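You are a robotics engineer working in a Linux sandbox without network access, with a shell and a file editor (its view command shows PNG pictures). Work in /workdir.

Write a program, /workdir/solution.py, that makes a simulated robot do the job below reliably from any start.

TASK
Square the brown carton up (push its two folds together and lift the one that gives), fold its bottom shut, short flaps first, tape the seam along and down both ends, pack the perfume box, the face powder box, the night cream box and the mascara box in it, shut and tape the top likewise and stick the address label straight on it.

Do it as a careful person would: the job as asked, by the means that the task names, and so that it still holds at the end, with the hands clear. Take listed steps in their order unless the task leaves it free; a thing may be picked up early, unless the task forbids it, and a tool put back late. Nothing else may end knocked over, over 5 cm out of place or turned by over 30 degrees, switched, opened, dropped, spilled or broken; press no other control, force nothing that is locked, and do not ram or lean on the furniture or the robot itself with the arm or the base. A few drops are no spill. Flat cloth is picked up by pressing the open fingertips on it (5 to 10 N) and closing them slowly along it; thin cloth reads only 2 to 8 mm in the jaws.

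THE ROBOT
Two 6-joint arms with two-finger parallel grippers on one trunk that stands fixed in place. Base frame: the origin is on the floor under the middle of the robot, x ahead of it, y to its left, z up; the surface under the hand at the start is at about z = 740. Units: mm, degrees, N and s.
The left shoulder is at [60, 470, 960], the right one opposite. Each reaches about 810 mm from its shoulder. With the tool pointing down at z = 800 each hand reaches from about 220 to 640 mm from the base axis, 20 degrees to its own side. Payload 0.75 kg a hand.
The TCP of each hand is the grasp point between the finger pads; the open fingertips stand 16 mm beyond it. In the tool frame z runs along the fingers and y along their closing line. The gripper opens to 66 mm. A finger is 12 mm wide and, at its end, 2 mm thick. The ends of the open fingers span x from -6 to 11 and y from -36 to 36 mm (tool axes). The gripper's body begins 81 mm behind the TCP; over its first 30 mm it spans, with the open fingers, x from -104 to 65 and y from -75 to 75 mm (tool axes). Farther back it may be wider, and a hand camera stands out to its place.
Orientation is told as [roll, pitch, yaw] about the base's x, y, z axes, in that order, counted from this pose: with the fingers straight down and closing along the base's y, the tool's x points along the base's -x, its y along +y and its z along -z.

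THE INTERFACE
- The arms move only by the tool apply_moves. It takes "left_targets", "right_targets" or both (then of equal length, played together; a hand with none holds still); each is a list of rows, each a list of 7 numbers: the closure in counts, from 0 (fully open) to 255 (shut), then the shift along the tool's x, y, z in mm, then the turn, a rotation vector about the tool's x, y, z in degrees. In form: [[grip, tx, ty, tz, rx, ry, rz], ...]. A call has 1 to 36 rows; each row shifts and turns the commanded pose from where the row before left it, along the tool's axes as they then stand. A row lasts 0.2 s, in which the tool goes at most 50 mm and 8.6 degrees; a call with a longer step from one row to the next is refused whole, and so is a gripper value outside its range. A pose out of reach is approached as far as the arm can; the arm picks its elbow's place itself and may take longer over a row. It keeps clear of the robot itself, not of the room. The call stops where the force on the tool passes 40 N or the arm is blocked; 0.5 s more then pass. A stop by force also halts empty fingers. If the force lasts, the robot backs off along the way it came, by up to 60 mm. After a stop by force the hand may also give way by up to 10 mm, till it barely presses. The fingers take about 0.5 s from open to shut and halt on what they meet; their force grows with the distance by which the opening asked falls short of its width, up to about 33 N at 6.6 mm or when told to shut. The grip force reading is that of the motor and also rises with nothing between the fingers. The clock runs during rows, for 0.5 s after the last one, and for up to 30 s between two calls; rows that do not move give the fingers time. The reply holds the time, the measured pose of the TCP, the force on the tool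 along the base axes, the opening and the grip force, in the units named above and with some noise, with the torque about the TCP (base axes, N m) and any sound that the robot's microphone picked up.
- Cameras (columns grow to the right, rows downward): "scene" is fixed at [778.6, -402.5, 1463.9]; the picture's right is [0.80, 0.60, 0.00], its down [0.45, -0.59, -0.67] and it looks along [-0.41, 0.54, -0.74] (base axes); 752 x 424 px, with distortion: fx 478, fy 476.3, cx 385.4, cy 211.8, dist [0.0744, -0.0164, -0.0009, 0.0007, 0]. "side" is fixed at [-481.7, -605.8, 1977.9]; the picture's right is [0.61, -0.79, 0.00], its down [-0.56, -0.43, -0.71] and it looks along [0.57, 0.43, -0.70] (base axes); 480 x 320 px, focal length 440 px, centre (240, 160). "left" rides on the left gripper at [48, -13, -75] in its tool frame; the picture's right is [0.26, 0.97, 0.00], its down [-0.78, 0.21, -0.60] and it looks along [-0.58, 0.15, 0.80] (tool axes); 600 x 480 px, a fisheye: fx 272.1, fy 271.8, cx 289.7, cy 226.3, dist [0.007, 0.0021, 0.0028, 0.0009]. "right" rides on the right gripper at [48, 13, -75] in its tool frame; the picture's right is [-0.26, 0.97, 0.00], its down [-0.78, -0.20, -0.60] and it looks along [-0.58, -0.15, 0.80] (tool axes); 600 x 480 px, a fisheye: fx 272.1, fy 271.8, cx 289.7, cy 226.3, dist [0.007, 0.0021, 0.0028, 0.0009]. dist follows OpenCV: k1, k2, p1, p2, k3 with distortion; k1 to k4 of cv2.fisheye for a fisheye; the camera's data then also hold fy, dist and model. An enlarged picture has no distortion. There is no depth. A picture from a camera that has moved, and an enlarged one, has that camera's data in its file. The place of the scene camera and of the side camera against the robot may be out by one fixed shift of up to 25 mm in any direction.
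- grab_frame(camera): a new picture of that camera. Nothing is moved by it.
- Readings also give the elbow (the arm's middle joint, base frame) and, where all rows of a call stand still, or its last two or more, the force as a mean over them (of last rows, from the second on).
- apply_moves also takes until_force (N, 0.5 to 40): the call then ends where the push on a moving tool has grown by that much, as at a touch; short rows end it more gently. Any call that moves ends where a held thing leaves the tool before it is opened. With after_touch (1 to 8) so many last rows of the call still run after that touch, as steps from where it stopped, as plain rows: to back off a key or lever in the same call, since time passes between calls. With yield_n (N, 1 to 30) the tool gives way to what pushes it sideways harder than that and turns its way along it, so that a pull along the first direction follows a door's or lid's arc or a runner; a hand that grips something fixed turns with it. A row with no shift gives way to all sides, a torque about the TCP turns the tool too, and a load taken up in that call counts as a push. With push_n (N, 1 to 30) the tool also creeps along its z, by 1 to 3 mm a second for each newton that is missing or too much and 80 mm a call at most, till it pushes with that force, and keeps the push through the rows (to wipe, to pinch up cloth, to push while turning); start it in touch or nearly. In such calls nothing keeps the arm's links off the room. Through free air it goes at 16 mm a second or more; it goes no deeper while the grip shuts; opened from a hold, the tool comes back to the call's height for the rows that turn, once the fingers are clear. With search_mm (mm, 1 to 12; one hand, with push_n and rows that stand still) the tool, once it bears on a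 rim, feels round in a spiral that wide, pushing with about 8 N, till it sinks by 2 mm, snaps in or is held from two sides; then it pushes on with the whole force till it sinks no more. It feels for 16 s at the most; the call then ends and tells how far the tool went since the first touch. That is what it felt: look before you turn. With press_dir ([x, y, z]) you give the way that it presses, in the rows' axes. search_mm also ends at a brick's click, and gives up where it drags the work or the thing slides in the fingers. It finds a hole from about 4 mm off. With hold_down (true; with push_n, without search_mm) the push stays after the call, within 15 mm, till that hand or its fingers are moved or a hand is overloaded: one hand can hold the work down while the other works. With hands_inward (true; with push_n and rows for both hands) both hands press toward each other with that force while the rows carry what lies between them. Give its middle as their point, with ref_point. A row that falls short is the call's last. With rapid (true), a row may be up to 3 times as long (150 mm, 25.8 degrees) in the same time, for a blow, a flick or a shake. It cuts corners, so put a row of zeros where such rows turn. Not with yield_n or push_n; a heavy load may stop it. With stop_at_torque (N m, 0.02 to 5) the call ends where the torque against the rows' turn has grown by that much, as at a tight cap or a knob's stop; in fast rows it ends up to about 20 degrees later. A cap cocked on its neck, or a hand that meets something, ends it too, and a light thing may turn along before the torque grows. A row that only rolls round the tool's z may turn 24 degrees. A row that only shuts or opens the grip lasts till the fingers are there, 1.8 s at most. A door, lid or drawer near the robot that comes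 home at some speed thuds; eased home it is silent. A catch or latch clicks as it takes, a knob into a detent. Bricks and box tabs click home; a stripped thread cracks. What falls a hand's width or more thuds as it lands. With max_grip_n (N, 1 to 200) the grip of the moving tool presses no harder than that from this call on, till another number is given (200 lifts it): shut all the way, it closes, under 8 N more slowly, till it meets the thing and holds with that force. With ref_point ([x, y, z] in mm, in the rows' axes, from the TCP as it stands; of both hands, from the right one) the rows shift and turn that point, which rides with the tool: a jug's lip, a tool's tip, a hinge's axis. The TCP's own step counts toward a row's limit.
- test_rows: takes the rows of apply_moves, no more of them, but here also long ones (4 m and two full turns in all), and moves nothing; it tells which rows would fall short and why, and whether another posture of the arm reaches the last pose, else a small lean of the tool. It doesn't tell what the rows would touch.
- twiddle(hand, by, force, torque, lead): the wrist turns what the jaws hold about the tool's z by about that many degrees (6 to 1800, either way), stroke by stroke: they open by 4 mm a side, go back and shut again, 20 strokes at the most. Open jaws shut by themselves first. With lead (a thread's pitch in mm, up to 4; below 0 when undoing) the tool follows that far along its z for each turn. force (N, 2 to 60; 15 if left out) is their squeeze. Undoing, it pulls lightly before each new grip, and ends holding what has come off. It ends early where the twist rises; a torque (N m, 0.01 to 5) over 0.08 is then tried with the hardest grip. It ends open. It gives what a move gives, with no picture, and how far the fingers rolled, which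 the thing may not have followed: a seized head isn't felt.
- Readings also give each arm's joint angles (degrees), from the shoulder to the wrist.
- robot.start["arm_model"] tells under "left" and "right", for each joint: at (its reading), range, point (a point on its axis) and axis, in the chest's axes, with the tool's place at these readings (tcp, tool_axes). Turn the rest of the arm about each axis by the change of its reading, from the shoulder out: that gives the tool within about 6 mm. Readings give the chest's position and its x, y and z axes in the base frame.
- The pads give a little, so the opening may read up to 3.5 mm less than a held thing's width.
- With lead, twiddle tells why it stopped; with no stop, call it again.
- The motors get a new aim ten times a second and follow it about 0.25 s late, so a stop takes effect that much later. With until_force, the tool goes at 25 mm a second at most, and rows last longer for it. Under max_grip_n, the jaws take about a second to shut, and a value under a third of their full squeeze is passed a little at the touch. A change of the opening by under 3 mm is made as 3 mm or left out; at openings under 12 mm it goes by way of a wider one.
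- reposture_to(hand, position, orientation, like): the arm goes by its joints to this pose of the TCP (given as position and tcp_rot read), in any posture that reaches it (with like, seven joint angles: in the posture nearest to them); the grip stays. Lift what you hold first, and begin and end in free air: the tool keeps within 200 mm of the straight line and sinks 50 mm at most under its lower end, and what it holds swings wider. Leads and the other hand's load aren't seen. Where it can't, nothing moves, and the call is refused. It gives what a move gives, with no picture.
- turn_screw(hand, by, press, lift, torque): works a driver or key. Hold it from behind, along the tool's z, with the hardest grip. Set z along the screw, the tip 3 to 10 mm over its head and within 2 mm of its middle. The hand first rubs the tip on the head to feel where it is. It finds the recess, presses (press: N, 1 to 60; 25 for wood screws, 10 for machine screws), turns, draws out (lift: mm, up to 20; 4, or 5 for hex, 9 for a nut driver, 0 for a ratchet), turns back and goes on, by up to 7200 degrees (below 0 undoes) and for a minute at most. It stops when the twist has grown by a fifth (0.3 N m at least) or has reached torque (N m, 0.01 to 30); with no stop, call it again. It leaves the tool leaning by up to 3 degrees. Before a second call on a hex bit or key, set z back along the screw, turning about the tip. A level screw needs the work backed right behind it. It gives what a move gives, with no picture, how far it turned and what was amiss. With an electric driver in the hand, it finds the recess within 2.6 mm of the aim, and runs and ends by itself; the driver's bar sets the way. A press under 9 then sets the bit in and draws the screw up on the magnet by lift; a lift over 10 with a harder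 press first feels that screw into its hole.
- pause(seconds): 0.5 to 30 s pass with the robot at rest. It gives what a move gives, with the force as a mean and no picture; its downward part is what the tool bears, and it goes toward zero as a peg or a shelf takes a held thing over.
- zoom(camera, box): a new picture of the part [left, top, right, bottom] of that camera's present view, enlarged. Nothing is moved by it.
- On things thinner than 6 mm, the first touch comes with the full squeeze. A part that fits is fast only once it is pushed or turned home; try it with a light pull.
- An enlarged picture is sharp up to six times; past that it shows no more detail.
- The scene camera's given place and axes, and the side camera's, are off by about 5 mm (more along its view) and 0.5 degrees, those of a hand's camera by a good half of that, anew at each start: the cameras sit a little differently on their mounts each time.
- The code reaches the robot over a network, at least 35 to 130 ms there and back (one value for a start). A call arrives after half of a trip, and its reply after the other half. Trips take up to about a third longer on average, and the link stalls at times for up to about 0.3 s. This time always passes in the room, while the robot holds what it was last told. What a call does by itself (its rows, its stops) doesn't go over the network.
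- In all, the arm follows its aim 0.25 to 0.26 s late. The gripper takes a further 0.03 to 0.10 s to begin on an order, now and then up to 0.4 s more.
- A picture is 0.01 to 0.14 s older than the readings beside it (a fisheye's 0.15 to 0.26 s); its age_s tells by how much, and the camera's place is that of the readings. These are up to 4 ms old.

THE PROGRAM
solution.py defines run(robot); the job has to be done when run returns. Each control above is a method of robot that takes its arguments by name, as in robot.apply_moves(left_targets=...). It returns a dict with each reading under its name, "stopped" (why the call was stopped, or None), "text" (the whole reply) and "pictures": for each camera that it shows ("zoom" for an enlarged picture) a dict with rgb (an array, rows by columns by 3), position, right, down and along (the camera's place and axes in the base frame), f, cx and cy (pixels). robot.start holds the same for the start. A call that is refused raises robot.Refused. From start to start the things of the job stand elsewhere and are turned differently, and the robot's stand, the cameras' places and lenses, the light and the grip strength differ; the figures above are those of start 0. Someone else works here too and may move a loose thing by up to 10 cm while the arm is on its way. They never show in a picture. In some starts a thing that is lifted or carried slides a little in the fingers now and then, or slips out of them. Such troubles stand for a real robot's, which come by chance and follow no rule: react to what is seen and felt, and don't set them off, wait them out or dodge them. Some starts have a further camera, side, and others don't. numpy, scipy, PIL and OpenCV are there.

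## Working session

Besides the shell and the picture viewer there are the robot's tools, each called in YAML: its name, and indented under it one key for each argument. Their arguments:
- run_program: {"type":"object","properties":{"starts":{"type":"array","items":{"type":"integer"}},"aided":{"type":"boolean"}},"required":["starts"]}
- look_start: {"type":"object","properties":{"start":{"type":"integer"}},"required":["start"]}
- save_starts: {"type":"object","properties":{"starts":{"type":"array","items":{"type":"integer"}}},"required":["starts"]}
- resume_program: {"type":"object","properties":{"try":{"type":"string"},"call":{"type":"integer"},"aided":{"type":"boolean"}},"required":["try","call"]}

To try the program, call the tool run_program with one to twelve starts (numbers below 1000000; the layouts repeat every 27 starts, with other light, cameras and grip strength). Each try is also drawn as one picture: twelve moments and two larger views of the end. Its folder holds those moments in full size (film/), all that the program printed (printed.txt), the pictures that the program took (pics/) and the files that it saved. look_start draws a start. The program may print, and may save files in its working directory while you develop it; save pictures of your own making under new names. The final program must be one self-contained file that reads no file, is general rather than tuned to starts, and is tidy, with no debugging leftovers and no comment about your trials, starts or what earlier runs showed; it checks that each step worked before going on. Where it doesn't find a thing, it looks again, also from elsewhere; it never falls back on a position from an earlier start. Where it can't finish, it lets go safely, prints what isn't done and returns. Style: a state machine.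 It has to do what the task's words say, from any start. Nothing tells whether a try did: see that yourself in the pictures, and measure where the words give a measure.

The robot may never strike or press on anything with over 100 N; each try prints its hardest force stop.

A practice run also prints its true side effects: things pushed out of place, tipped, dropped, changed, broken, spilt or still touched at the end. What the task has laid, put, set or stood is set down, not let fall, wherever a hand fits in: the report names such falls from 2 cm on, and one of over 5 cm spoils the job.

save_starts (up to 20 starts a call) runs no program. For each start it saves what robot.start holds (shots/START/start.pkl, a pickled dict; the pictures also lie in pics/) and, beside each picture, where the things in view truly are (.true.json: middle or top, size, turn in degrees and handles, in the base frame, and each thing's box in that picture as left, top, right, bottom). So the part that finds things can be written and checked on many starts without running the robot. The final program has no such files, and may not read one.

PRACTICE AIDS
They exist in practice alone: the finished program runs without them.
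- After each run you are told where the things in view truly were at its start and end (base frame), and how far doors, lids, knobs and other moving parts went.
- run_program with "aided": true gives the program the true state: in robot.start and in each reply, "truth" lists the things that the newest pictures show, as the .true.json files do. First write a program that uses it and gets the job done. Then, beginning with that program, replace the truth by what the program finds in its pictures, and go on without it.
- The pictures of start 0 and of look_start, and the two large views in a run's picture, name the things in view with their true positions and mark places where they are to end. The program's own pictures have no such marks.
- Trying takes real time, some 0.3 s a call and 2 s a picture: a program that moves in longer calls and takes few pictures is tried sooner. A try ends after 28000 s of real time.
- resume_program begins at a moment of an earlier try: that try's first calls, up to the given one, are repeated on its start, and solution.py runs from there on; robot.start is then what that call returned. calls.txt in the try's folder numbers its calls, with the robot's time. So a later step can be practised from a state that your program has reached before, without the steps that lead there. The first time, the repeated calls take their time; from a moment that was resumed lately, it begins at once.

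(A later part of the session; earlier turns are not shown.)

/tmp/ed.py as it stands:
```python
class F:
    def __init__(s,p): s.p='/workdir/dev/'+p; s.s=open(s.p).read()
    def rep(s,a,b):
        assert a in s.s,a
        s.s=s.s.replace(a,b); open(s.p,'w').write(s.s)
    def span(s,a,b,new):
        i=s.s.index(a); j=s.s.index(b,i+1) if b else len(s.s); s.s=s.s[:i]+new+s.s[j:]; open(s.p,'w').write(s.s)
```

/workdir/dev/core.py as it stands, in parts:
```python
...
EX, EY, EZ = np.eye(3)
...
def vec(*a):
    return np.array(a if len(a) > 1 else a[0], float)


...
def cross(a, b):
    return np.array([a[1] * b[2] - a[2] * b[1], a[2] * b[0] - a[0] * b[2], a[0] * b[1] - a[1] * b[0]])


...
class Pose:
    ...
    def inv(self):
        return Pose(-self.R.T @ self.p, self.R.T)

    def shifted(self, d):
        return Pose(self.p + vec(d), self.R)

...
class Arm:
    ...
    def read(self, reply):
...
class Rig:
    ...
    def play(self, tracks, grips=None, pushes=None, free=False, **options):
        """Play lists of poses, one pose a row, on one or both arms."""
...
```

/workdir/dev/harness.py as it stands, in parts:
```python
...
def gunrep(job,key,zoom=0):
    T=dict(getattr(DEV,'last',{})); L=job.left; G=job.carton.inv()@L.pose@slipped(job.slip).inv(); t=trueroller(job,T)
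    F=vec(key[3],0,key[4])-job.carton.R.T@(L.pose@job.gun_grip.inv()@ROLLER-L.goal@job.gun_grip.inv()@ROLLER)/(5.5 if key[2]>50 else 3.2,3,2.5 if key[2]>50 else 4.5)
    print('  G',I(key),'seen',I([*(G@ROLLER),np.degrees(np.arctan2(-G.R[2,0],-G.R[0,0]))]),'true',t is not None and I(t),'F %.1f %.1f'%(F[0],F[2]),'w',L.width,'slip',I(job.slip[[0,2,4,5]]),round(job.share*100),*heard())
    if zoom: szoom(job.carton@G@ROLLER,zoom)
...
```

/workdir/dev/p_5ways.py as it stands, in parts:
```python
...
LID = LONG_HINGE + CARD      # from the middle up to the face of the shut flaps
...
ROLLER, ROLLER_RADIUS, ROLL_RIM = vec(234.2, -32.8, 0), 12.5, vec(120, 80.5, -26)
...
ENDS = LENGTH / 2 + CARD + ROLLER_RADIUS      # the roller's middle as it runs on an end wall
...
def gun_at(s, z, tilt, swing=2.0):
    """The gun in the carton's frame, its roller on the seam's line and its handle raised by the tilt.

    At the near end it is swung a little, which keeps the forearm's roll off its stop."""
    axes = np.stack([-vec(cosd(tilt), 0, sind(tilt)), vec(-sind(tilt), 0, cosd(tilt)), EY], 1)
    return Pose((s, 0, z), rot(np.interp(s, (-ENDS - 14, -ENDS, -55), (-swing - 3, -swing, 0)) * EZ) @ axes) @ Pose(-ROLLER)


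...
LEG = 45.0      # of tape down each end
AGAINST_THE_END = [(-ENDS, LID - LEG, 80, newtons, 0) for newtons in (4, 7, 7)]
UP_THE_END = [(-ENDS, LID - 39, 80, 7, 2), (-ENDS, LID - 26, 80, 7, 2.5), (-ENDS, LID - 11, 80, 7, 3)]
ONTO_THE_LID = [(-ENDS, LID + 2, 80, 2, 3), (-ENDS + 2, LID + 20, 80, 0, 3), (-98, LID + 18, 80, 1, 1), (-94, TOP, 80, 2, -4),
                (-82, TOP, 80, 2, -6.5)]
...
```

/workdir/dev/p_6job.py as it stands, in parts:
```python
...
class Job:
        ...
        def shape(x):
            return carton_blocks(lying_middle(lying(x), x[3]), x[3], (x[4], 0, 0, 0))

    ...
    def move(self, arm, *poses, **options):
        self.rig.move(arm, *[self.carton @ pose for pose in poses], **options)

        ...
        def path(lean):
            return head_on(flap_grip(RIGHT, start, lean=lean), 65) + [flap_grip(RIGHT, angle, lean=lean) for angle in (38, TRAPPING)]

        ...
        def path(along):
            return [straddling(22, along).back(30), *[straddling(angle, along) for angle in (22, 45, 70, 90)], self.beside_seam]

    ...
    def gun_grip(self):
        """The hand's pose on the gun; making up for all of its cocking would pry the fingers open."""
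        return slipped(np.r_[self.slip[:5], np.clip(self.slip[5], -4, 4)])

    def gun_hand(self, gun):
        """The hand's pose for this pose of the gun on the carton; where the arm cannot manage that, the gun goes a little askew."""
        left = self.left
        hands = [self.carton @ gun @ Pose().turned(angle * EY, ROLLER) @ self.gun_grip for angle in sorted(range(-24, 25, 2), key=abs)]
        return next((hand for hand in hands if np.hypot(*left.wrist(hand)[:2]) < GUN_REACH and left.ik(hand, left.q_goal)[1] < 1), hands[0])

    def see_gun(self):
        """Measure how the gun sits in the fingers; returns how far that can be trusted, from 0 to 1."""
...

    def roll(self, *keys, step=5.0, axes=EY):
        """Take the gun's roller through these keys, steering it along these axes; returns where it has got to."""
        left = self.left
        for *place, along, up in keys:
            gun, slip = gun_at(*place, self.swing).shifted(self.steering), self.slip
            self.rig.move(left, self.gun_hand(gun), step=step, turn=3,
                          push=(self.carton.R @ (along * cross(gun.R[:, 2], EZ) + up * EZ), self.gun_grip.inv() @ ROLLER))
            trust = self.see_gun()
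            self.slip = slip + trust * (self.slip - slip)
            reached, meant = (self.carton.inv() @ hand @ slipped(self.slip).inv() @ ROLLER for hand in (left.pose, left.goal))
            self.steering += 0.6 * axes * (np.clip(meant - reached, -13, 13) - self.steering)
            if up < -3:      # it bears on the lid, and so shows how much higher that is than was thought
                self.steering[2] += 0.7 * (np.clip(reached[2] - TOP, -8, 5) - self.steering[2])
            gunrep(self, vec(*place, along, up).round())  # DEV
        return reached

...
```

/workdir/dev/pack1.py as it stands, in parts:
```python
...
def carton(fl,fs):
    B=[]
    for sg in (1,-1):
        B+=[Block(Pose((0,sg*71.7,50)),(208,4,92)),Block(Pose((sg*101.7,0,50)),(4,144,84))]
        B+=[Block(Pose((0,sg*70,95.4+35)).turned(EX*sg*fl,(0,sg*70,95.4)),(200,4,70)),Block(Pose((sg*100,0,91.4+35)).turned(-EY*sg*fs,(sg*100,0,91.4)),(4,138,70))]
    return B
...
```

resume_program:
  try: "148_start234"
  call: 453
  aided: true

```text
start 234: the program ran to its end; ended at 1035 s after 135 calls; force stops 0; side effects: none; picture: runs/153_start234/film.png
truly, at the start (base frame, mm): perfume box middle [455.0, 372.0, 757.0], turned 66.0 degrees; brown carton inside top [379.0, 134.0, 813.0], turned -79.0 degrees; face powder box middle [382.0, -171.0, 752.0], turned 24.0 degrees; night cream box middle [571.0, 349.0, 758.0], turned 135.0 degrees; mascara box middle [516.0, -190.0, 751.0], turned 128.0 degrees; address label middle [594.0, -150.0, 815.0], turned -98.0 degrees; brown carton back bottom flap middle [363.0, -11.0, 751.0], turned to 0.0 degrees (shut 90.0, open 0.0); brown carton back wall middle [443.0, 4.0, 751.0], turned to 178.0 degrees (shut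 90.0, open 0.0); brown carton right wall middle [449.0, -26.0, 744.0], turned to 2.0 degrees (shut 90.0, open 0.0); brown carton left bottom flap middle [336.0, 157.0, 748.0], turned to 0.0 degrees (shut 90.0, open 0.0); brown carton left wall middle [412.0, 171.0, 748.0], turned to 2.0 degrees (shut 90.0, open 0.0); brown carton right top flap middle [525.0, -11.0, 744.0], turned to -0.0 degrees (shut 90.0, open 0.0); brown carton back top flap middle [523.0, 19.0, 751.0], turned to 0.0 degrees (shut 90.0, open 0.0); brown carton front bottom flap middle [338.0, 127.0, 742.0], turned to 0.0 degrees (shut 90.0, open 0.0); purple sponge pack middle [405.0, -310.0, 785.0], turned -90.0 degrees; brown carton left top flap middle [488.0, 185.0, 748.0], turned to 0.0 degrees (shut 90.0, open 0.0)
truly, at the end (base frame, mm): brown carton middle [377.0, 169.0, 856.0], turned -164.0 degrees; perfume box middle [455.0, 372.0, 757.0], turned 66.0 degrees; brown carton inside top [397.0, 100.0, 896.0], turned -164.0 degrees; face powder box middle [430.0, 615.0, 752.0], turned 163.0 degrees; night cream box middle [366.0, 448.0, 758.0], turned 176.0 degrees; mascara box middle [363.0, 546.0, 751.0], turned -157.0 degrees; address label middle [594.0, -150.0, 815.0], turned -98.0 degrees; hook rack sign middle [445.0, -525.0, 766.0], turned -90.0 degrees; notched bar middle [380.0, -525.0, 749.0], turned -90.0 degrees; purple sponge pack middle [405.0, -310.0, 785.0], turned -90.0 degrees; brown carton front bottom flap middle [387.0, 135.0, 902.0], turned to 90.2 degrees (shut 90.0, open 0.0); pink sponge pack middle [505.0, -310.0, 785.0], turned -90.0 degrees; brown carton left bottom flap middle [460.0, 119.0, 898.0], turned to 89.9 degrees (shut 90.0, open 0.0); hook rack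 base middle [565.0, -525.0, 751.0], turned -90.0 degrees; red tape gun middle [592.0, 525.0, 769.0], turned -3.0 degrees; saddle hook middle [456.0, -725.0, 771.0], turned -90.0 degrees
truly, parts that move: brown carton back bottom flap turns from 90 (shut) to 0 (open) degrees: 0 at the start, 0 to 90.3 on the way, 90.3 at the end; brown carton back wall turns from 90 (shut) to 0 (open) degrees: 178 at the start, 90.7 to 178 on the way, 90.7 at the end; brown carton right wall turns from 90 (shut) to 0 (open) degrees: 2 at the start, 2 to 89.3 on the way, 89.3 at the end; brown carton left bottom flap turns from 90 (shut) to 0 (open) degrees: 0 at the start, 0 to 90 on the way, 89.9 at the end; brown carton left wall turns from 90 (shut) to 0 (open) degrees: 2 at the start, 2 to 89.3 on the way, 89.3 at the end; brown carton right top flap turns from 90 (shut) to 0 (open) degrees: -0 at the start, -0 to -0 on the way, -0 at the end; brown carton back top flap turns from 90 (shut) to 0 (open) degrees: 0 at the start, -0.4 to 0 on the way, -0.1 at the end; brown carton front bottom flap turns from 90 (shut) to 0 (open) degrees: 0 at the start, 0 to 90.3 on the way, 90.2 at the end
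. 110. 111.] [ -8.  33. 106.   9.  24. -18.] 16
== check_tape (call 563, 982 s)
   carton [388.8 102.6  16.6  90.3  91.4  89.9  90.4  90. ] 0.98 [0.4 0.2 0.2 0.4 1.9 3.  1.5 3. ]
  true-seen [ 6.6 -4.6  1.6] [-1.3  0.9 -0.8] fb=90 lb=90 lw=89
   tape 12 13 13 15 75 72 74 71 72 72 71 70 71 70 73 18 2 1 1 3
check_tape: the tape does not run all the way
== end at back_off (call 588, 1035 s) 7 to do
---------------------------------------------------------------------------------------------------------------------------------------------------------------------------------------------------------------------------------------------------------------------------------------------------------------------------------------------------------------------------------------------------------------------------------------------------------------------------------------------------------------------------------------------------------------------------------------------------------------------------------------------------------------------------------------------------------------------------------------------------------------------------------------------------------------------------------------------------------------------------------------------------------------------------------------------------------------------------------------------------------------------------------------------------------------------------------------------------------------------------------------------------------------------------------------------------------------------------------------------------------------------------------------------------------------------------------------------------------------------------------------------------------------------------------------------------------------------------------------------------------------------------------------------------------------------------------------------------------------------------------------------------------------------------------------------------------------------------------------------------------------------------------------------------------------------------------------------------------------------------------------------------------------------------------------------------------------------------------------------------------------------------------------------------------------------------------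---------------------------------------------------------------------------------------------------
```

```bash
cd /workdir; R=$(ls -d runs/* | tail -1); echo $R; grep -v "^---" $R/printed.txt; ls $R/pics | tail -2; rm -f $R/snap_*
```

```text
runs/153_start234
restored (np.float64(0.6869503311768563), '/workdir/runs/148_start234/snap_453.key', 453, 856.4)
== start_tape (call 453, 856 s)
  G (-116 5 80 3 0) seen (-115 1 4 80) true (-109 1 5 79) F 2.3 0.6 w 20.3 slip (0 4 -7 1) 91
  G (-116 5 80 4 0) seen (-113 -2 6 80) true (-108 -2 7 79) F 2.6 -0.3 w 20.3 slip (0 4 -8 2) 89
  G (-116 5 80 4 0) seen (-115 -2 5 80) true (-108 -1 6 80) F 2.9 -0.1 w 20.3 slip (0 5 -8 3) 90
  G (-116 39 80 1 3) seen (-114 -12 47 81) true (-110 -12 44 80) F 1.0 -0.2 w 20.0 slip (-1 6 -11 2) 91 rip
  G (-116 39 80 1 3) seen (-113 -8 43 81) true (-110 -8 39 80) F 1.0 1.4 w 19.5 slip (-1 6 -12 1) 90
  G (-116 39 80 0 3) seen (-112 -26 44 82) true (-110 -29 37 80) F 0.4 1.2 w 19.5 slip (-1 7 -19 -1) 82
  G (-116 39 80 -1 3) seen (-113 -24 45 82) true (-116 -29 36 79) F -0.3 0.9 w 19.5 slip (-1 9 -26 -4) 76
  G (-116 52 80 0 3) seen (-115 -3 57 80) true (-117 -8 51 78) F -0.1 0.8 w 19.5 slip (-1 9 -26 -4) 92
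  G (-116 60 80 0 3) seen (-116 -1 65 80) true (-117 -4 59 78) F -0.2 0.8 w 19.5 slip (-1 9 -26 -4) 93
  G (-114 70 80 0 3) seen (-114 0 76 80) true (-113 -4 69 79) F -0.1 0.7 w 19.5 slip (-1 9 -27 -4) 93
  G (-98 68 80 1 1) seen (-91 1 71 81) true (-92 -5 64 79) F -0.3 -0.2 w 19.5 slip (-1 9 -26 -4) 93
  G (-94 62 80 2 -4) seen (-88 2 67 81) true (-87 -5 60 79) F 0.8 -5.8 w 19.5 slip (-1 9 -26 -4) 93 rip
  G (-82 62 80 2 -6) seen (-79 4 66 80) true (-79 -3 60 78) F 1.2 -6.2 w 19.5 slip (-1 9 -25 -3) 88
Counter({'heard': 2, 'rip': 2})
== run_tape (call 494, 893 s)
  G (-60 62 78 2 -6) seen (-54 2 66 79) true (-53 -4 61 78) F 0.6 -6.0 w 19.5 slip (-1 8 -24 -3) 92 rip
  G (-35 62 74 2 -6) seen (-33 4 66 75) true (-35 -2 61 73) F 0.8 -5.9 w 19.5 slip (-1 9 -23 -2) 91 rip
  G (-10 62 67 2 -6) seen (-15 6 65 66) true (-15 -3 60 65) F 0.5 -4.8 w 19.5 slip (-1 8 -22 0) 86 rip
  G (15 62 58 2 -6) seen (15 2 63 59) true (10 -4 61 56) F 0.6 -4.8 w 19.5 slip (-1 8 -22 0) 66 rip
  G (40 62 49 2 -6) seen (38 1 62 50) true (36 -6 60 48) F -0.1 -5.4 w 19.5 slip (-1 8 -22 0) 63 rip
  G (60 62 41 2 -6) seen (58 0 61 42) true (54 -6 61 40) F 0.1 -5.4 w 19.8 slip (-1 8 -22 1) 68 rip
  G (78 62 32 2 -6) seen (76 1 57 33) true (71 -4 61 30) F 0.1 -4.8 w 20.0 slip (-1 8 -22 2) 71 rip
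  G (95 62 24 2 -6) seen (87 6 60 22) true (84 -5 60 20) F 0.8 -4.6 w 20.5 slip (-1 8 -20 4) 88 rip
  G (99 62 22 2 0) seen (105 0 63 23) true (103 -8 60 23) F 1.3 -2.2 w 19.2 slip (-1 8 -20 2) 88
  G (120 62 20 1 0) seen (125 19 43 24) true (126 16 36 25) F 0.3 0.9 w 19.2 slip (0 7 -14 -1) 75
  G (120 39 20 0 -2) seen (125 10 20 24) true (122 0 19 22) F -1.1 0.1 w 19.2 slip (0 7 -11 -3) 84
  G (116 37 20 -7 -2) seen (123 -12 8 28) true (123 -22 2 28) F -5.2 -0.1 w 21.8 slip (0 9 -14 -9) 87
  G (116 31 20 -7 -2) seen (126 -9 -6 31) true (122 -18 -8 29) F -3.9 -0.6 w 23.4 slip (0 9 -16 -14) 91
  G (116 5 20 -2 0) seen (129 -1 -5 30) true (126 -9 -7 29) F 0.0 -0.4 w 23.4 slip (0 9 -15 -14) 94
  G (118 8 45 -2 0) seen (132 0 9 51) true (129 -7 5 49) F 0.6 0.1 w 22.1 slip (1 8 -15 -12) 92
  G (124 11 62 -2 0) seen (132 -1 17 65) true (130 -6 11 64) F -0.3 1.8 w 21.1 slip (1 8 -16 -9) 92
  G (156 19 62 0 0) seen (164 -2 35 65) true (159 -8 28 62) F -0.3 -0.7 w 19.8 slip (1 7 -16 -6) 84
   heard Counter({'heard': 10, 'rip': 10})
== put_gun_back (call 550, 960 s)
   enter left 0 [ -9.  11.  97.  69. 110. 111.] [ -8.  33. 106.   9.  24. -18.] 16
== check_tape (call 563, 982 s)
   carton [388.8 102.6  16.6  90.3  91.4  89.9  90.4  90. ] 0.98 [0.4 0.2 0.2 0.4 1.9 3.  1.5 3. ]
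  true-seen [ 6.6 -4.6  1.6] [-1.3  0.9 -0.8] fb=90 lb=90 lw=89
   tape 12 13 13 15 75 72 74 71 72 72 71 70 71 70 73 18 2 1 1 3
check_tape: the tape does not run all the way
== end at back_off (call 588, 1035 s) 7 to do
641_left.json
641_left.png
```

```bash
cd /workdir; for r in 143_start203 148_start253 148_start230 148_start231; do echo $r; grep -v "^---" runs/$r/printed.txt | grep -A7 "G (95 62" | grep -v "45 -2 0\|62 -2 0\|62 0 0\|heard" | cut -c5-; grep "   tape " runs/$r/printed.txt; done; grep -n "def tape_shown" -A22 dev/p_*.py
```

```text
143_start203
(95 62 24 2 -6) seen (92 0 62 24) true (92 -3 60 24) F 1.1 -5.0 w 20.4 slip (1 4 -2 5) 91 rip
(99 62 22 2 0) seen (111 2 60 25) true (115 -2 54 26) F -0.6 -0.9 w 19.0 slip (1 5 -2 2) 92
(120 62 20 1 0) seen (123 0 60 22) true (125 -6 55 23) F 0.5 -0.1 w 19.0 slip (1 5 -2 1) 92
(120 39 20 0 -2) seen (124 0 33 23) true (124 -6 31 23) F -1.1 -1.2 w 19.0 slip (2 4 -2 0) 90
(116 37 20 -7 -2) seen (118 1 22 25) true (122 -4 14 26) F -5.5 -0.8 w 20.7 slip (2 5 -1 -3) 89 rip
(116 31 20 -7 -2) seen (119 -2 14 25) true (122 -7 7 26) F -6.2 -0.1 w 21.6 slip (2 5 -1 -6) 90 rip
(116 24 20 -7 -2) seen (119 -2 8 26) true (121 -5 4 27) F -5.5 -1.0 w 22.1 slip (3 5 -2 -8) 93
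(116 5 20 -2 0) seen (120 0 7 26) true (122 -5 5 26) F -0.5 -0.6 w 22.1 slip (3 4 -2 -9) 93

(95 62 24 2 -6) seen (92 1 62 24) true (93 -5 59 24) F 0.6 -5.0 w 20.4 slip (0 4 -5 5) 92 rip
(99 62 22 2 0) seen (114 2 58 26) true (115 -3 52 26) F -1.2 -0.5 w 19.3 slip (0 4 -5 2) 93
(120 62 20 1 0) seen (127 -1 57 22) true (127 -4 54 23) F -0.4 0.4 w 19.3 slip (0 4 -5 1) 94
(120 39 20 0 -2) seen (124 -1 35 22) true (124 -4 32 22) F -1.5 -1.2 w 19.3 slip (1 4 -5 1) 94
(116 37 20 -7 -2) seen (117 4 14 24) true (119 0 7 26) F -4.7 0.1 w 21.0 slip (1 5 -4 -4) 86 rip
(116 31 20 -7 -2) seen (117 -3 14 25) true (120 -8 6 26) F -5.6 -0.2 w 22.1 slip (1 5 -5 -7) 86
(116 24 20 -7 -2) seen (119 -3 7 25) true (120 -7 1 26) F -5.3 -1.0 w 22.1 slip (1 5 -5 -8) 91
(116 5 20 -2 0) seen (119 -1 3 25) true (120 -7 -1 26) F -0.3 0.2 w 22.4 slip (2 4 -4 -9) 89
   tape 84 90 94 97 59 64 67 68 70 71 72 72 72 73 71 77 35 35 32 33
   tape 64 71 69 70 61 62 63 65 67 69 71 72 72 73 72 84 33 33 33 30
148_start253
(95 62 24 2 -6) seen (91 1 64 24) true (89 -7 61 24) F -0.2 -4.5 w 21.8 slip (1 3 -14 6) 88 rip
(99 62 22 2 0) seen (110 -2 65 24) true (110 -9 58 26) F -1.2 -0.3 w 21.6 slip (1 3 -14 3) 87
(120 62 20 1 0) seen (134 -1 50 26) true (135 -7 39 29) F -0.8 0.4 w 21.2 slip (1 5 -15 -1) 86
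(120 39 20 0 -2) seen (126 4 28 24) true (123 -3 24 25) F -1.3 -0.0 w 21.2 slip (1 4 -14 -3) 91
(116 37 20 -7 -2) seen (120 16 24 25) true (119 7 18 26) F -6.9 -0.0 w 21.2 slip (1 4 -9 -5) 89 rip
(116 31 20 -7 -2) seen (121 2 18 24) true (118 -9 15 24) F -7.1 -0.1 w 21.2 slip (2 4 -8 -7) 86
(116 24 20 -7 -2) seen (121 0 10 25) true (118 -11 9 25) F -6.9 -0.3 w 21.2 slip (2 3 -8 -7) 83 rip
(116 5 20 -2 0) seen (121 -3 12 24) true (119 -14 9 25) F -1.8 0.3 w 21.2 slip (2 4 -8 -7) 85

(95 62 24 2 -6) seen (92 1 62 23) true (91 -5 60 24) F 1.6 -5.3 w 20.2 slip (-2 5 -5 3) 90 rip
(99 62 22 2 0) seen (110 2 59 24) true (108 -5 57 25) F -0.1 -0.6 w 19.6 slip (-2 5 -6 1) 94
(120 62 20 1 0) seen (125 -2 58 22) true (123 -8 55 23) F 0.1 0.5 w 19.6 slip (-2 5 -5 0) 94
(120 39 20 0 -2) seen (121 1 34 21) true (120 -7 32 22) F -0.5 -0.6 w 19.6 slip (-2 5 -5 0) 94
(116 37 20 -7 -2) seen (117 9 25 22) true (117 4 21 23) F -6.5 -0.2 w 20.0 slip (-2 5 -3 -1) 90 rip
(116 31 20 -7 -2) seen (117 4 23 22) true (118 -2 20 23) F -6.9 -0.6 w 20.4 slip (-2 5 -2 -2) 91
(116 24 20 -7 -2) seen (117 5 16 21) true (119 -1 12 23) F -6.7 -0.9 w 20.4 slip (-2 5 0 -3) 90
(116 17 20 -7 -2) seen (117 4 10 20) true (119 -1 6 22) F -7.0 -0.6 w 20.6 slip (-2 4 1 -3) 88 rip
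   tape 66 68 68 67 72 72 71 70 72 71 73 71 72 73 74 76 33 32 31 31
   tape 49 52 54 58 66 63 65 63 64 65 68 69 71 75 72 79 32 32 31 31
148_start230
(95 62 24 2 -6) seen (92 1 61 25) true (92 -5 59 24) F -0.5 -5.4 w 19.8 slip (0 5 -8 3) 93 rip
(99 62 22 2 0) seen (118 1 53 27) true (118 -6 51 27) F -2.2 -0.2 w 19.2 slip (0 6 -8 0) 88
(120 62 20 1 0) seen (131 0 58 23) true (130 -6 57 23) F -1.8 0.0 w 19.2 slip (0 6 -8 -1) 88
(120 39 20 0 -2) seen (124 1 32 22) true (124 -6 31 21) F -1.7 -0.7 w 19.2 slip (0 6 -8 -1) 91
(116 37 20 -7 -2) seen (119 9 24 23) true (120 3 18 24) F -6.3 -1.0 w 20.0 slip (0 6 -5 -3) 84 rip
(116 31 20 -7 -2) seen (119 7 14 22) true (120 -2 11 22) F -7.1 0.6 w 20.0 slip (0 5 -3 -4) 85
(116 24 20 -7 -2) seen (120 2 8 22) true (120 -8 7 21) F -7.6 0.3 w 20.2 slip (0 5 -3 -5) 82 rip
(116 17 20 -7 -2) seen (121 -1 4 23) true (119 -12 7 21) F -7.5 -0.9 w 20.2 slip (1 5 -2 -6) 85

(95 62 24 2 -6) seen (91 2 60 23) true (91 -5 60 23) F 0.4 -5.3 w 20.4 slip (-3 5 -7 3) 92 rip
(99 62 22 2 0) seen (117 1 51 26) true (116 -5 51 26) F -1.6 -0.1 w 19.6 slip (-3 5 -7 0) 92
(120 62 20 1 0) seen (128 -2 56 22) true (127 -8 58 21) F -0.9 0.3 w 19.6 slip (-3 4 -7 -1) 91
(120 39 20 0 -2) seen (125 0 31 22) true (124 -5 33 21) F -1.5 -1.3 w 19.6 slip (-4 4 -7 -1) 88
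(116 37 20 -7 -2) seen (120 4 25 22) true (119 -2 23 22) F -6.9 -1.1 w 20.4 slip (-4 5 -6 -3) 88 rip
(116 31 20 -7 -2) seen (119 6 21 21) true (120 2 17 22) F -7.0 -1.1 w 20.8 slip (-4 5 -4 -4) 90
(116 24 20 -7 -2) seen (117 14 15 21) true (120 12 9 22) F -6.5 -1.1 w 21.2 slip (-4 4 1 -5) 78
(116 17 20 -7 -2) seen (116 7 3 21) true (120 0 -3 22) F -6.3 -0.2 w 21.2 slip (-4 4 3 -5) 81 rip, snap, rip
   tape 82 82 87 86 62 65 68 68 69 70 70 72 73 72 71 81 37 36 34 34
   tape 78 77 79 83 62 62 66 67 69 70 72 73 72 73 73 84 33 32 33 32
148_start231
(95 62 24 2 -6) seen (95 1 64 24) true (93 -3 62 24) F 0.8 -5.8 w 19.8 slip (-3 3 -2 1) 93 rip
(99 62 22 2 0) seen (106 0 62 24) true (106 -3 58 24) F -0.1 -0.3 w 19.8 slip (-2 3 -2 1) 93
(120 62 20 1 0) seen (125 -1 60 22) true (124 -4 58 22) F -0.2 0.2 w 19.8 slip (-2 3 -2 0) 94
(120 39 20 0 -2) seen (124 -1 36 22) true (122 -2 34 22) F -1.5 -1.4 w 19.8 slip (-2 3 -2 1) 94
(116 37 20 -7 -2) seen (117 -1 27 22) true (117 -3 23 23) F -6.8 -0.4 w 19.8 slip (-2 3 -2 0) 84 rip
(116 31 20 -7 -2) seen (117 1 25 22) true (117 -2 21 23) F -7.1 -0.9 w 20.0 slip (-2 3 -1 0) 90
(116 24 20 -7 -2) seen (117 0 21 22) true (117 -1 17 23) F -7.1 -1.6 w 20.0 slip (-2 3 -1 -1) 94
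(116 17 20 -7 -2) seen (118 1 13 22) true (117 -3 9 23) F -7.3 -1.2 w 20.0 slip (-2 3 -1 -1) 94

(95 62 24 2 -6) seen (92 0 62 24) true (90 -3 60 24) F 0.5 -5.8 w 19.5 slip (-3 4 -1 1) 93 rip
(99 62 22 2 0) seen (112 1 55 26) true (109 -2 57 25) F -1.2 0.1 w 19.2 slip (-2 2 0 -1) 89
(120 62 20 1 0) seen (127 0 59 22) true (123 -2 62 21) F -0.7 -0.1 w 19.2 slip (-2 2 0 -2) 90
(120 39 20 0 -2) seen (122 -2 33 21) true (119 -6 36 20) F -0.9 -1.1 w 19.2 slip (-2 2 0 -2) 87
(116 37 20 -7 -2) seen (118 2 26 22) true (117 -2 27 21) F -7.2 -0.7 w 19.8 slip (-1 2 0 -3) 77 rip
(116 31 20 -7 -2) seen (117 0 26 21) true (117 -4 26 21) F -7.4 -1.2 w 19.8 slip (-1 3 0 -2) 79
(116 24 20 -7 -2) seen (118 0 18 22) true (117 -3 21 21) F -7.2 -1.7 w 19.8 slip (-1 2 0 -3) 77
(116 17 20 -7 -2) seen (117 0 14 20) true (116 -3 14 20) F -7.5 -1.1 w 19.8 slip (-1 4 -1 -2) 74
   tape 79 78 75 78 72 73 72 71 71 72 73 72 72 73 72 76 33 33 32 32
   tape 24 25 28 30 62 63 60 61 61 64 66 67 69 70 73 74 31 30 30 30
dev/p_3see.py:230:def tape_shown(sights, carton, leg):
dev/p_3see.py-231-    """Whether the pictures show tape at each place up the near end, along the seam and down the far end."""
dev/p_3see.py-232-    end, lid = LENGTH / 2 + CARD, LONG_HINGE + CARD
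dev/p_3see.py-233-    depths = np.linspace(16, leg, 4)
dev/p_3see.py-234-    places = [(-end, lid - d, -EX) for d in depths[::-1]] + [(s, lid, EZ) for s in range(-88, 89, 16)] + [(end, lid - d, EX) for d in depths]
dev/p_3see.py-235-    shown = []
dev/p_3see.py-236-    for s, z, normal in places:
dev/p_3see.py-237-        points = carton @ vec([(s, y, z) for y in (-10, -5, 5, 10, -50, -40, 40, 50)])
dev/p_3see.py-238-        tones = [v.pick(v.tone, v.project(points))[:, :2] for v in sights if v.shows("card", points[4:]).min() > 0.5
dev/p_3see.py-239-                 and unit(v.pose.p - points[0]) @ carton.R @ normal > 0.25]
dev/p_3see.py-240-        shown.append(max([np.linalg.norm((tone[:4].mean(0) - tone[4:].mean(0)) * (1, 2)) for tone in tones] + [0]))
dev/p_3see.py-241-    print("   tape", *(100 * vec(shown)).astype(int))  # DEV
dev/p_3see.py-242-    return vec(shown) > 0.075
```

```bash
cd /workdir; cat dev/pv.py | head -30; python3 dev/pv.py 153_start234 615 641 3 0.7 1; ls runs/153_start234/pics | tail -24 | grep png | tr '\n' ' '
```

```text
"""pv.py run from to [cols scale every]: sheet of the program's pictures"""
import sys,glob,cv2,json,numpy as np
run,a,b=sys.argv[1],int(sys.argv[2]),int(sys.argv[3]); cols,k,ev=(list(map(float,sys.argv[4:]))+[5,.45,1][len(sys.argv)-4:]); cols=int(cols)
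t={int(l.split()[0]):l.split()[1] for l in open('/workdir/runs/%s/calls.txt'%run) if l[0].isdigit()}
F=sorted((int(f.split('/')[-1].split('_')[0]),f) for f in glob.glob('/workdir/runs/%s/pics/*.png'%run)); ims=[]
for n,f in [x for x in F if a<=x[0]<=b][::int(ev)]:
    im=cv2.resize(cv2.imread(f),(int(600*k),int(480*k)),interpolation=cv2.INTER_AREA); p=json.load(open(f[:-3]+'json'))['position']
    cv2.putText(im,'%d %s %d,%d,%d'%(n,f.split('_')[-1][0],*p),(3,14),0,.45,(0,255,255),1); ims.append(im)
ims+=[0*ims[0]]*(-len(ims)%cols); cv2.imwrite('/workdir/v/a.png',np.vstack([np.hstack(ims[i:i+cols]) for i in range(0,len(ims),cols)]))
596_left.png 599_left.png 602_left.png 606_left.png 616_left.png 624_left.png 628_left.png 632_right.png 635_right.png 637_scene.png 638_side.png 641_left.png 
```

View /workdir/v/a.png

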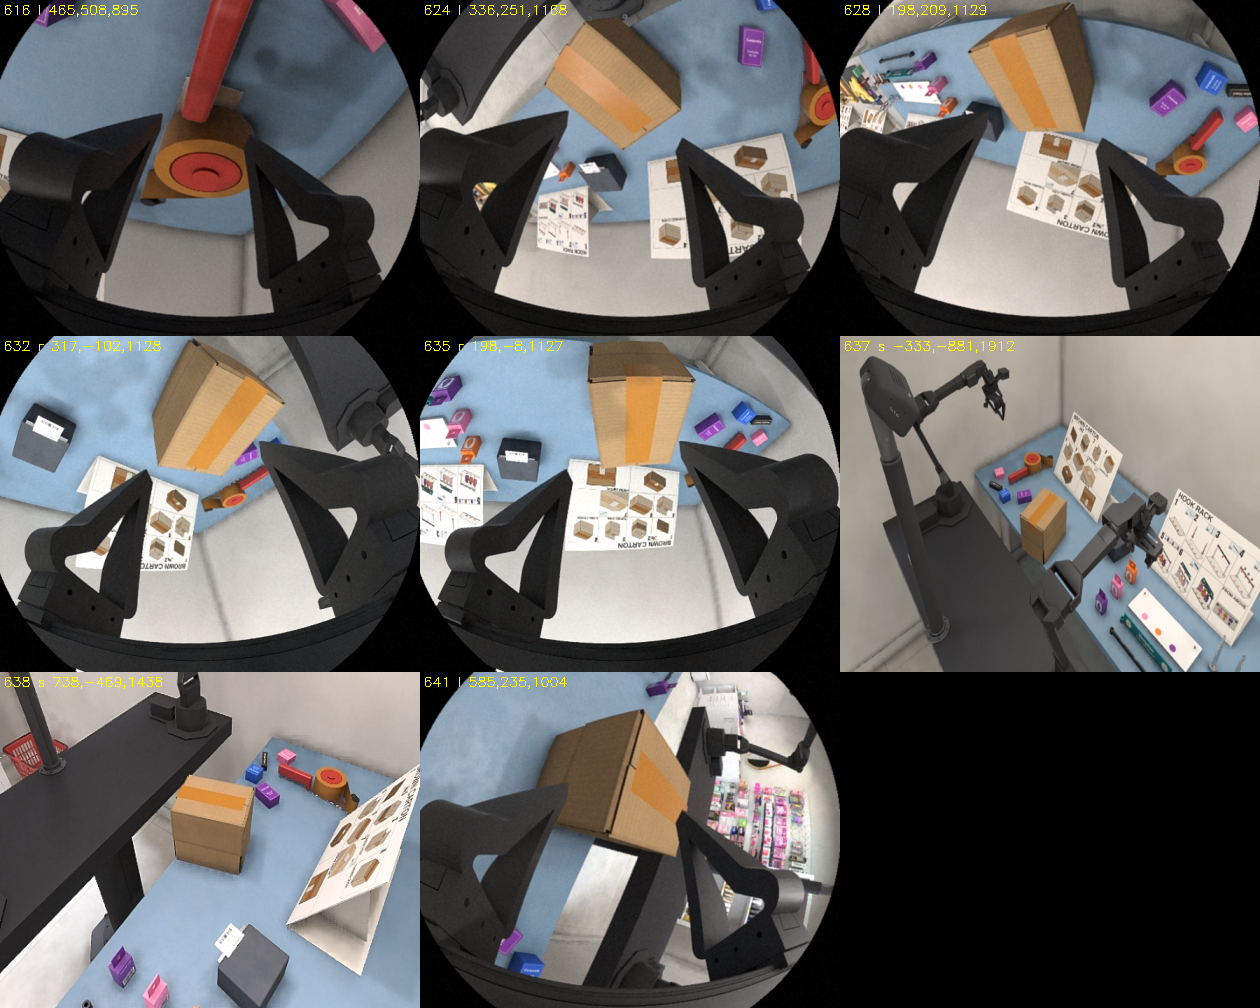

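```bash
cd /workdir; python3 - <<'E'
import cv2,numpy as np
a=cv2.imread('runs/153_start234/pics/635_right.png')[0:110,230:410]; b=cv2.imread('runs/153_start234/pics/628_left.png')[10:120,170:350]
c=cv2.imread('runs/153_start234/pics/637_scene.png'); h,w=c.shape[:2]; c=c[int(h*.43):int(h*.70),int(w*.38):int(w*.58)]
cv2.imwrite('v/a.png',np.hstack([cv2.resize(x,(450,275),interpolation=cv2.INTER_CUBIC) for x in (a,b,c)]))
E
```

```text
(no output)
```

View /workdir/v/a.png

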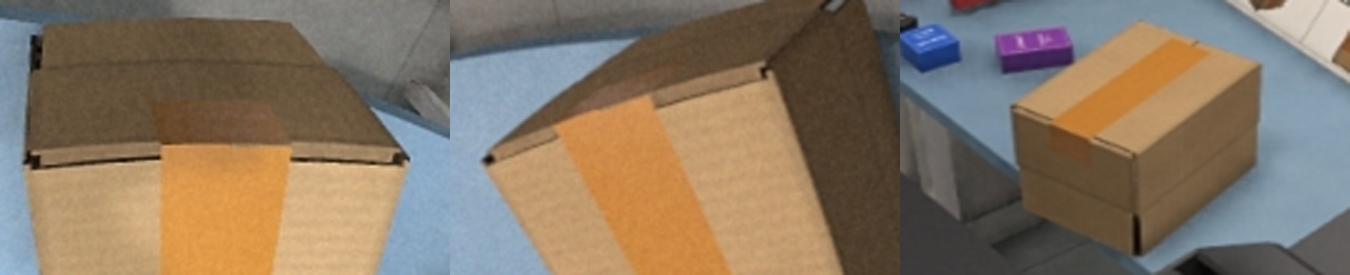

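```bash
cd /workdir; cat > /tmp/ne.py <<'E'
import re,glob,sys
for d in sorted(glob.glob('runs/1[34]?_start*')):
    try: L=open(d+'/printed.txt').read().splitlines()
    except: continue
    if L and L[0].startswith('restored'): continue
    out=[]
    for i,l in enumerate(L):
        if l.startswith('== start_tape'):
            G=[x for x in L[i:i+14] if x.startswith('  G (')][:11]
            if len(G)<11: continue
            S=[re.search(r'w (\S+) slip \((\S+) (\S+) (\S+) (\S+)\)',g) for g in (G[0],G[5],G[8])]
            if not all(S): continue
            out.append('w%s x%s z%s,%s,%s d%s,%s,%s c%s'%(S[0][1],S[0][2],*[s[3] for s in S],*[s[4] for s in S],S[1][5]))
    if out: print(d[5:].replace('_start','_'),' | '.join(out[:3]))
E
python3 /tmp/ne.py | tail -42; grep -n "GUN_Z\|def gun_blocks" -A0 dev/p_*.py | head; grep -n "def gun_blocks" -A8 dev/p_*.py; grep -n "def gun_reds" -A10 dev/p_*.py
```

```text
132_167 w20.0 x0 z2,4,5 d-10,-11,-13 c8 | w21.3 x0 z-2,0,2 d-4,-9,-14 c9
132_173 w19.9 x0 z1,2,2 d0,-3,-3 c5 | w19.9 x-1 z0,1,1 d-1,-2,-3 c6
132_180 w20.3 x0 z2,3,3 d-3,-3,-5 c6 | w19.5 x1 z2,4,6 d0,-2,-3 c3 | w21.8 x-1 z-2,-2,-1 d0,-2,-3 c7
132_186 w20.2 x0 z2,4,5 d-6,-7,-9 c8 | w20.0 x1 z3,5,6 d-4,-7,-7 c9
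132_190 w19.4 x0 z5,6,6 d-6,-9,-10 c9 | w18.6 x0 z9,8,11 d-15,-16,-18 c9
132_191 w19.6 x-1 z4,4,5 d-9,-11,-11 c7 | w19.6 x0 z3,4,6 d-6,-10,-10 c9
132_193 w19.8 x0 z4,5,6 d-13,-13,-14 c5 | w20.4 x-1 z0,1,4 d-2,-4,-5 c5
132_195 w19.4 x-1 z3,3,5 d-8,-10,-10 c7 | w19.6 x0 z2,4,4 d-4,-7,-9 c8 | w19.6 x0 z2,3,4 d-6,-8,-9 c7
143_196 w19.4 x0 z3,5,4 d-1,-4,-4 c6 | w19.4 x0 z3,5,4 d0,-2,-3 c6
143_197 w19.4 x0 z3,4,5 d-3,-5,-6 c6 | w19.8 x0 z3,6,6 d-11,-12,-12 c6
143_199 w20.0 x0 z2,4,4 d-1,-2,-3 c6 | w20.0 x0 z2,4,5 d-1,-3,-4 c7
143_203 w21.8 x-1 z-2,0,2 d-4,-14,-21 c9 | w19.3 x0 z3,4,5 d-6,-10,-11 c9 | w19.0 x0 z6,8,9 d-14,-18,-20 c9
143_204 w19.7 x0 z4,5,6 d-9,-12,-13 c6 | w18.7 x0 z6,7,8 d-1,-4,-6 c7
143_212 w19.6 x1 z1,3,2 d0,-3,-2 c7 | w19.9 x1 z2,3,4 d-2,-4,-5 c7
143_219 w20.2 x0 z2,5,5 d-3,-5,-6 c6 | w20.2 x0 z1,6,5 d-1,-3,-4 c5
143_221 w19.6 x-1 z3,2,4 d-3,-4,-3 c7 | w21.8 x0 z-3,-2,-1 d-1,-6,-8 c8
148_230 w19.4 x0 z4,5,5 d-6,-8,-8 c7 | w20.4 x-1 z2,4,5 d-4,-7,-8 c8
148_231 w19.8 x-1 z1,2,3 d0,-1,-2 c5 | w19.5 x0 z2,4,5 d1,-1,-1 c5
148_232 w19.4 x0 z3,3,3 d0,0,-1 c3 | w19.7 x1 z0,3,2 d-2,-4,-4 c6
148_233 w19.6 x0 z2,5,5 d0,-2,-3 c6 | w19.6 x0 z2,5,5 d0,-3,-3 c7
148_234 w20.3 x0 z4,6,7 d-8,-9,-20 c9 | w20.3 x0 z3,5,7 d-5,-7,-15 c9 | w19.8 x0 z5,6,9 d-14,-17,-26 c9
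148_235 w20.0 x0 z1,2,3 d-3,-5,-6 c6 | w21.6 x0 z-1,0,0 d-7,-13,-18 c8
148_253 w21.6 x0 z0,2,3 d-6,-10,-16 c8 | w20.0 x0 z2,4,5 d-3,-5,-6 c7
dev/p_4scout.py:9:GUN_Z = TABLE + 29      # the gun's frame: at its handle, x toward the nose, z up as it lies
--
dev/p_4scout.py:201:def gun_blocks(pose):
--
dev/p_4scout.py:207:    return fit(sights, lambda x: gun_reds(lying(x, GUN_Z)), guess, (10, 10, 6), "red", reaches, 4.0, "not red")
--
dev/p_4scout.py:217:    hub, _ = scan(redness(sights, level(*area, 4.0, GUN_Z + 25)), area[0], 4.0, (64, 64), (0,))
--
dev/p_4scout.py:220:    return fit_gun(sights, max(places, key=lambda x: redness(sights, lying(x, GUN_Z) @ handle).mean()))[:2]
--
dev/p_4scout.py:201:def gun_blocks(pose):
dev/p_4scout.py-202-    return [Block(pose @ Pose((4, 0, -6)), (130, 24, 46)), Block(pose @ Pose((127, 27, 0)), (108, 108, 58)),
dev/p_4scout.py-203-            Block(pose @ Pose((205, -10, 0), rot(-45 * EZ)), (100, 45, 58))]
dev/p_4scout.py-204-
dev/p_4scout.py-205-
dev/p_4scout.py-206-def fit_gun(sights, guess, reaches=(10, 6, 3)):
dev/p_4scout.py-207-    return fit(sights, lambda x: gun_reds(lying(x, GUN_Z)), guess, (10, 10, 6), "red", reaches, 4.0, "not red")
dev/p_4scout.py-208-
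dev/p_4scout.py-209-
dev/p_4scout.py:195:def gun_reds(pose):
dev/p_4scout.py-196-    """The red parts of the tape gun: its rounded handle and the hub of its roll."""
dev/p_4scout.py-197-    handle = [Block(pose @ Pose((4, 0, 0)), (128, *section)) for section in ((21.5, 23), (17, 31), (10, 34))]
dev/p_4scout.py-198-    return handle + [Block(pose @ Pose((127, 27.2, 25), rot(a * EZ)), (75.6, 15, 0.5)) for a in np.arange(0, 180, 22.5)]
dev/p_4scout.py-199-
dev/p_4scout.py-200-
dev/p_4scout.py-201-def gun_blocks(pose):
dev/p_4scout.py-202-    return [Block(pose @ Pose((4, 0, -6)), (130, 24, 46)), Block(pose @ Pose((127, 27, 0)), (108, 108, 58)),
dev/p_4scout.py-203-            Block(pose @ Pose((205, -10, 0), rot(-45 * EZ)), (100, 45, 58))]
dev/p_4scout.py-204-
dev/p_4scout.py-205-
```

```bash
cd /workdir; cp -r dev /tmp/dev_bak_153; python3 - <<'E'
import sys; sys.path.insert(0,'/workdir/dev')
from ed import F
f=F('p_5ways.py')
f.rep('''AGAINST_THE_END = [(-ENDS, LID - LEG, 80, newtons, 0) for newtons in (4, 7, 7)]
UP_THE_END = [(-ENDS, LID - 39, 80, 7, 2), (-ENDS, LID - 26, 80, 7, 2.5), (-ENDS, LID - 11, 80, 7, 3)]
''','''AGAINST_THE_END = [(-ENDS, LID - LEG, 80, newtons, 0) for newtons in (3, 4.5, 4.5)]
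UP_THE_END = [(-ENDS, LID - LEG, 80, 7.5, 1), *np.linspace((-ENDS, LID - LEG, 80, 7.5, 2), (-ENDS, LID - 13, 80, 10, 3), 8),
              (-ENDS, LID - 12, 80, 7, 3), (-ENDS, LID - 12, 80, 5, 3)]
''')
f=F('p_6job.py')
f.span('''    def roll(self''','''            trust = self.see_gun()''','''    def roller_push(self, gun, along, up):
        return self.carton.R @ (along * cross(gun.R[:, 2], EZ) + up * EZ), self.gun_grip.inv() @ ROLLER

    def swipe(self, keys):
        """Take the roller through these keys in one go, before its push can pry the fingers open."""
        guns = [gun_at(*key[:3], self.swing).shifted(self.steering) for key in keys]
        self.rig.play({self.left: [self.gun_hand(gun) for gun in guns]},
                      pushes={self.left: [self.roller_push(gun, *key[3:]) for gun, key in zip(guns, keys)]})
        self.see_gun()
        gunrep(self, vec(keys[-1]).round())  # DEV

    def roll(self, *keys, step=5.0, axes=EY):
        """Take the gun's roller through these keys, steering it along these axes; returns where it has got to."""
        left = self.left
        for *place, along, up in keys:
            gun, slip = gun_at(*place, self.swing).shifted(self.steering), self.slip
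            self.rig.move(left, self.gun_hand(gun), step=step, turn=3, push=self.roller_push(gun, along, up))
''')
E
cat dev/ed.py; sed -n '/def roller_push/,/def aim_gun/p' dev/p_6job.py; grep -n -i "poster" dev/p_*.py; head -5 runs/148_start234/calls.txt; sed -n 470,474p runs/148_start234/calls.txt | cut -c1-300
```

```text
class F:
    def __init__(s,p): s.p='/workdir/dev/'+p; s.s=open(s.p).read()
    def rep(s,a,b):
        assert a in s.s,a
        s.s=s.s.replace(a,b); open(s.p,'w').write(s.s)
    def span(s,a,b,new):
        i=s.s.index(a); j=s.s.index(b,i+1) if b else len(s.s); s.s=s.s[:i]+new+s.s[j:]; open(s.p,'w').write(s.s)
    def roller_push(self, gun, along, up):
        return self.carton.R @ (along * cross(gun.R[:, 2], EZ) + up * EZ), self.gun_grip.inv() @ ROLLER

    def swipe(self, keys):
        """Take the roller through these keys in one go, before its push can pry the fingers open."""
        guns = [gun_at(*key[:3], self.swing).shifted(self.steering) for key in keys]
        self.rig.play({self.left: [self.gun_hand(gun) for gun in guns]},
                      pushes={self.left: [self.roller_push(gun, *key[3:]) for gun, key in zip(guns, keys)]})
        self.see_gun()
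        gunrep(self, vec(keys[-1]).round())  # DEV

    def roll(self, *keys, step=5.0, axes=EY):
        """Take the gun's roller through these keys, steering it along these axes; returns where it has got to."""
        left = self.left
        for *place, along, up in keys:
            gun, slip = gun_at(*place, self.swing).shifted(self.steering), self.slip
            self.rig.move(left, self.gun_hand(gun), step=step, turn=3, push=self.roller_push(gun, along, up))
            trust = self.see_gun()
            self.slip = slip + trust * (self.slip - slip)
            reached, meant = (self.carton.inv() @ hand @ slipped(self.slip).inv() @ ROLLER for hand in (left.pose, left.goal))
            self.steering += 0.6 * axes * (np.clip(meant - reached, -13, 13) - self.steering)
            if up < -3:      # it bears on the lid, and so shows how much higher that is than was thought
                self.steering[2] += 0.7 * (np.clip(reached[2] - TOP, -8, 5) - self.steering[2])
            gunrep(self, vec(*place, along, up).round())  # DEV
        return reached

    def aim_gun(self):
dev/p_4scout.py:117:        height[taken] = np.maximum(20 + 1.95 * depth[taken], 95)      # what is taller, like the poster, leans back
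dev/p_6job.py:102:                                poster=Block(Pose((880, 0, 900)), (400, 3000, 400)), wall=wall_beyond(620))
dev/p_6job.py:132:        del blocks["things"], blocks["poster"]
1 2.4 s apply_moves
2 6.5 s apply_moves
3 8.5 s apply_moves
4 9.6 s pause
5 9.7 s grab_frame
470 870.2 s apply_moves
471 871.3 s pause
472 871.4 s grab_frame
473 872.7 s apply_moves
474 873.8 s pause
```

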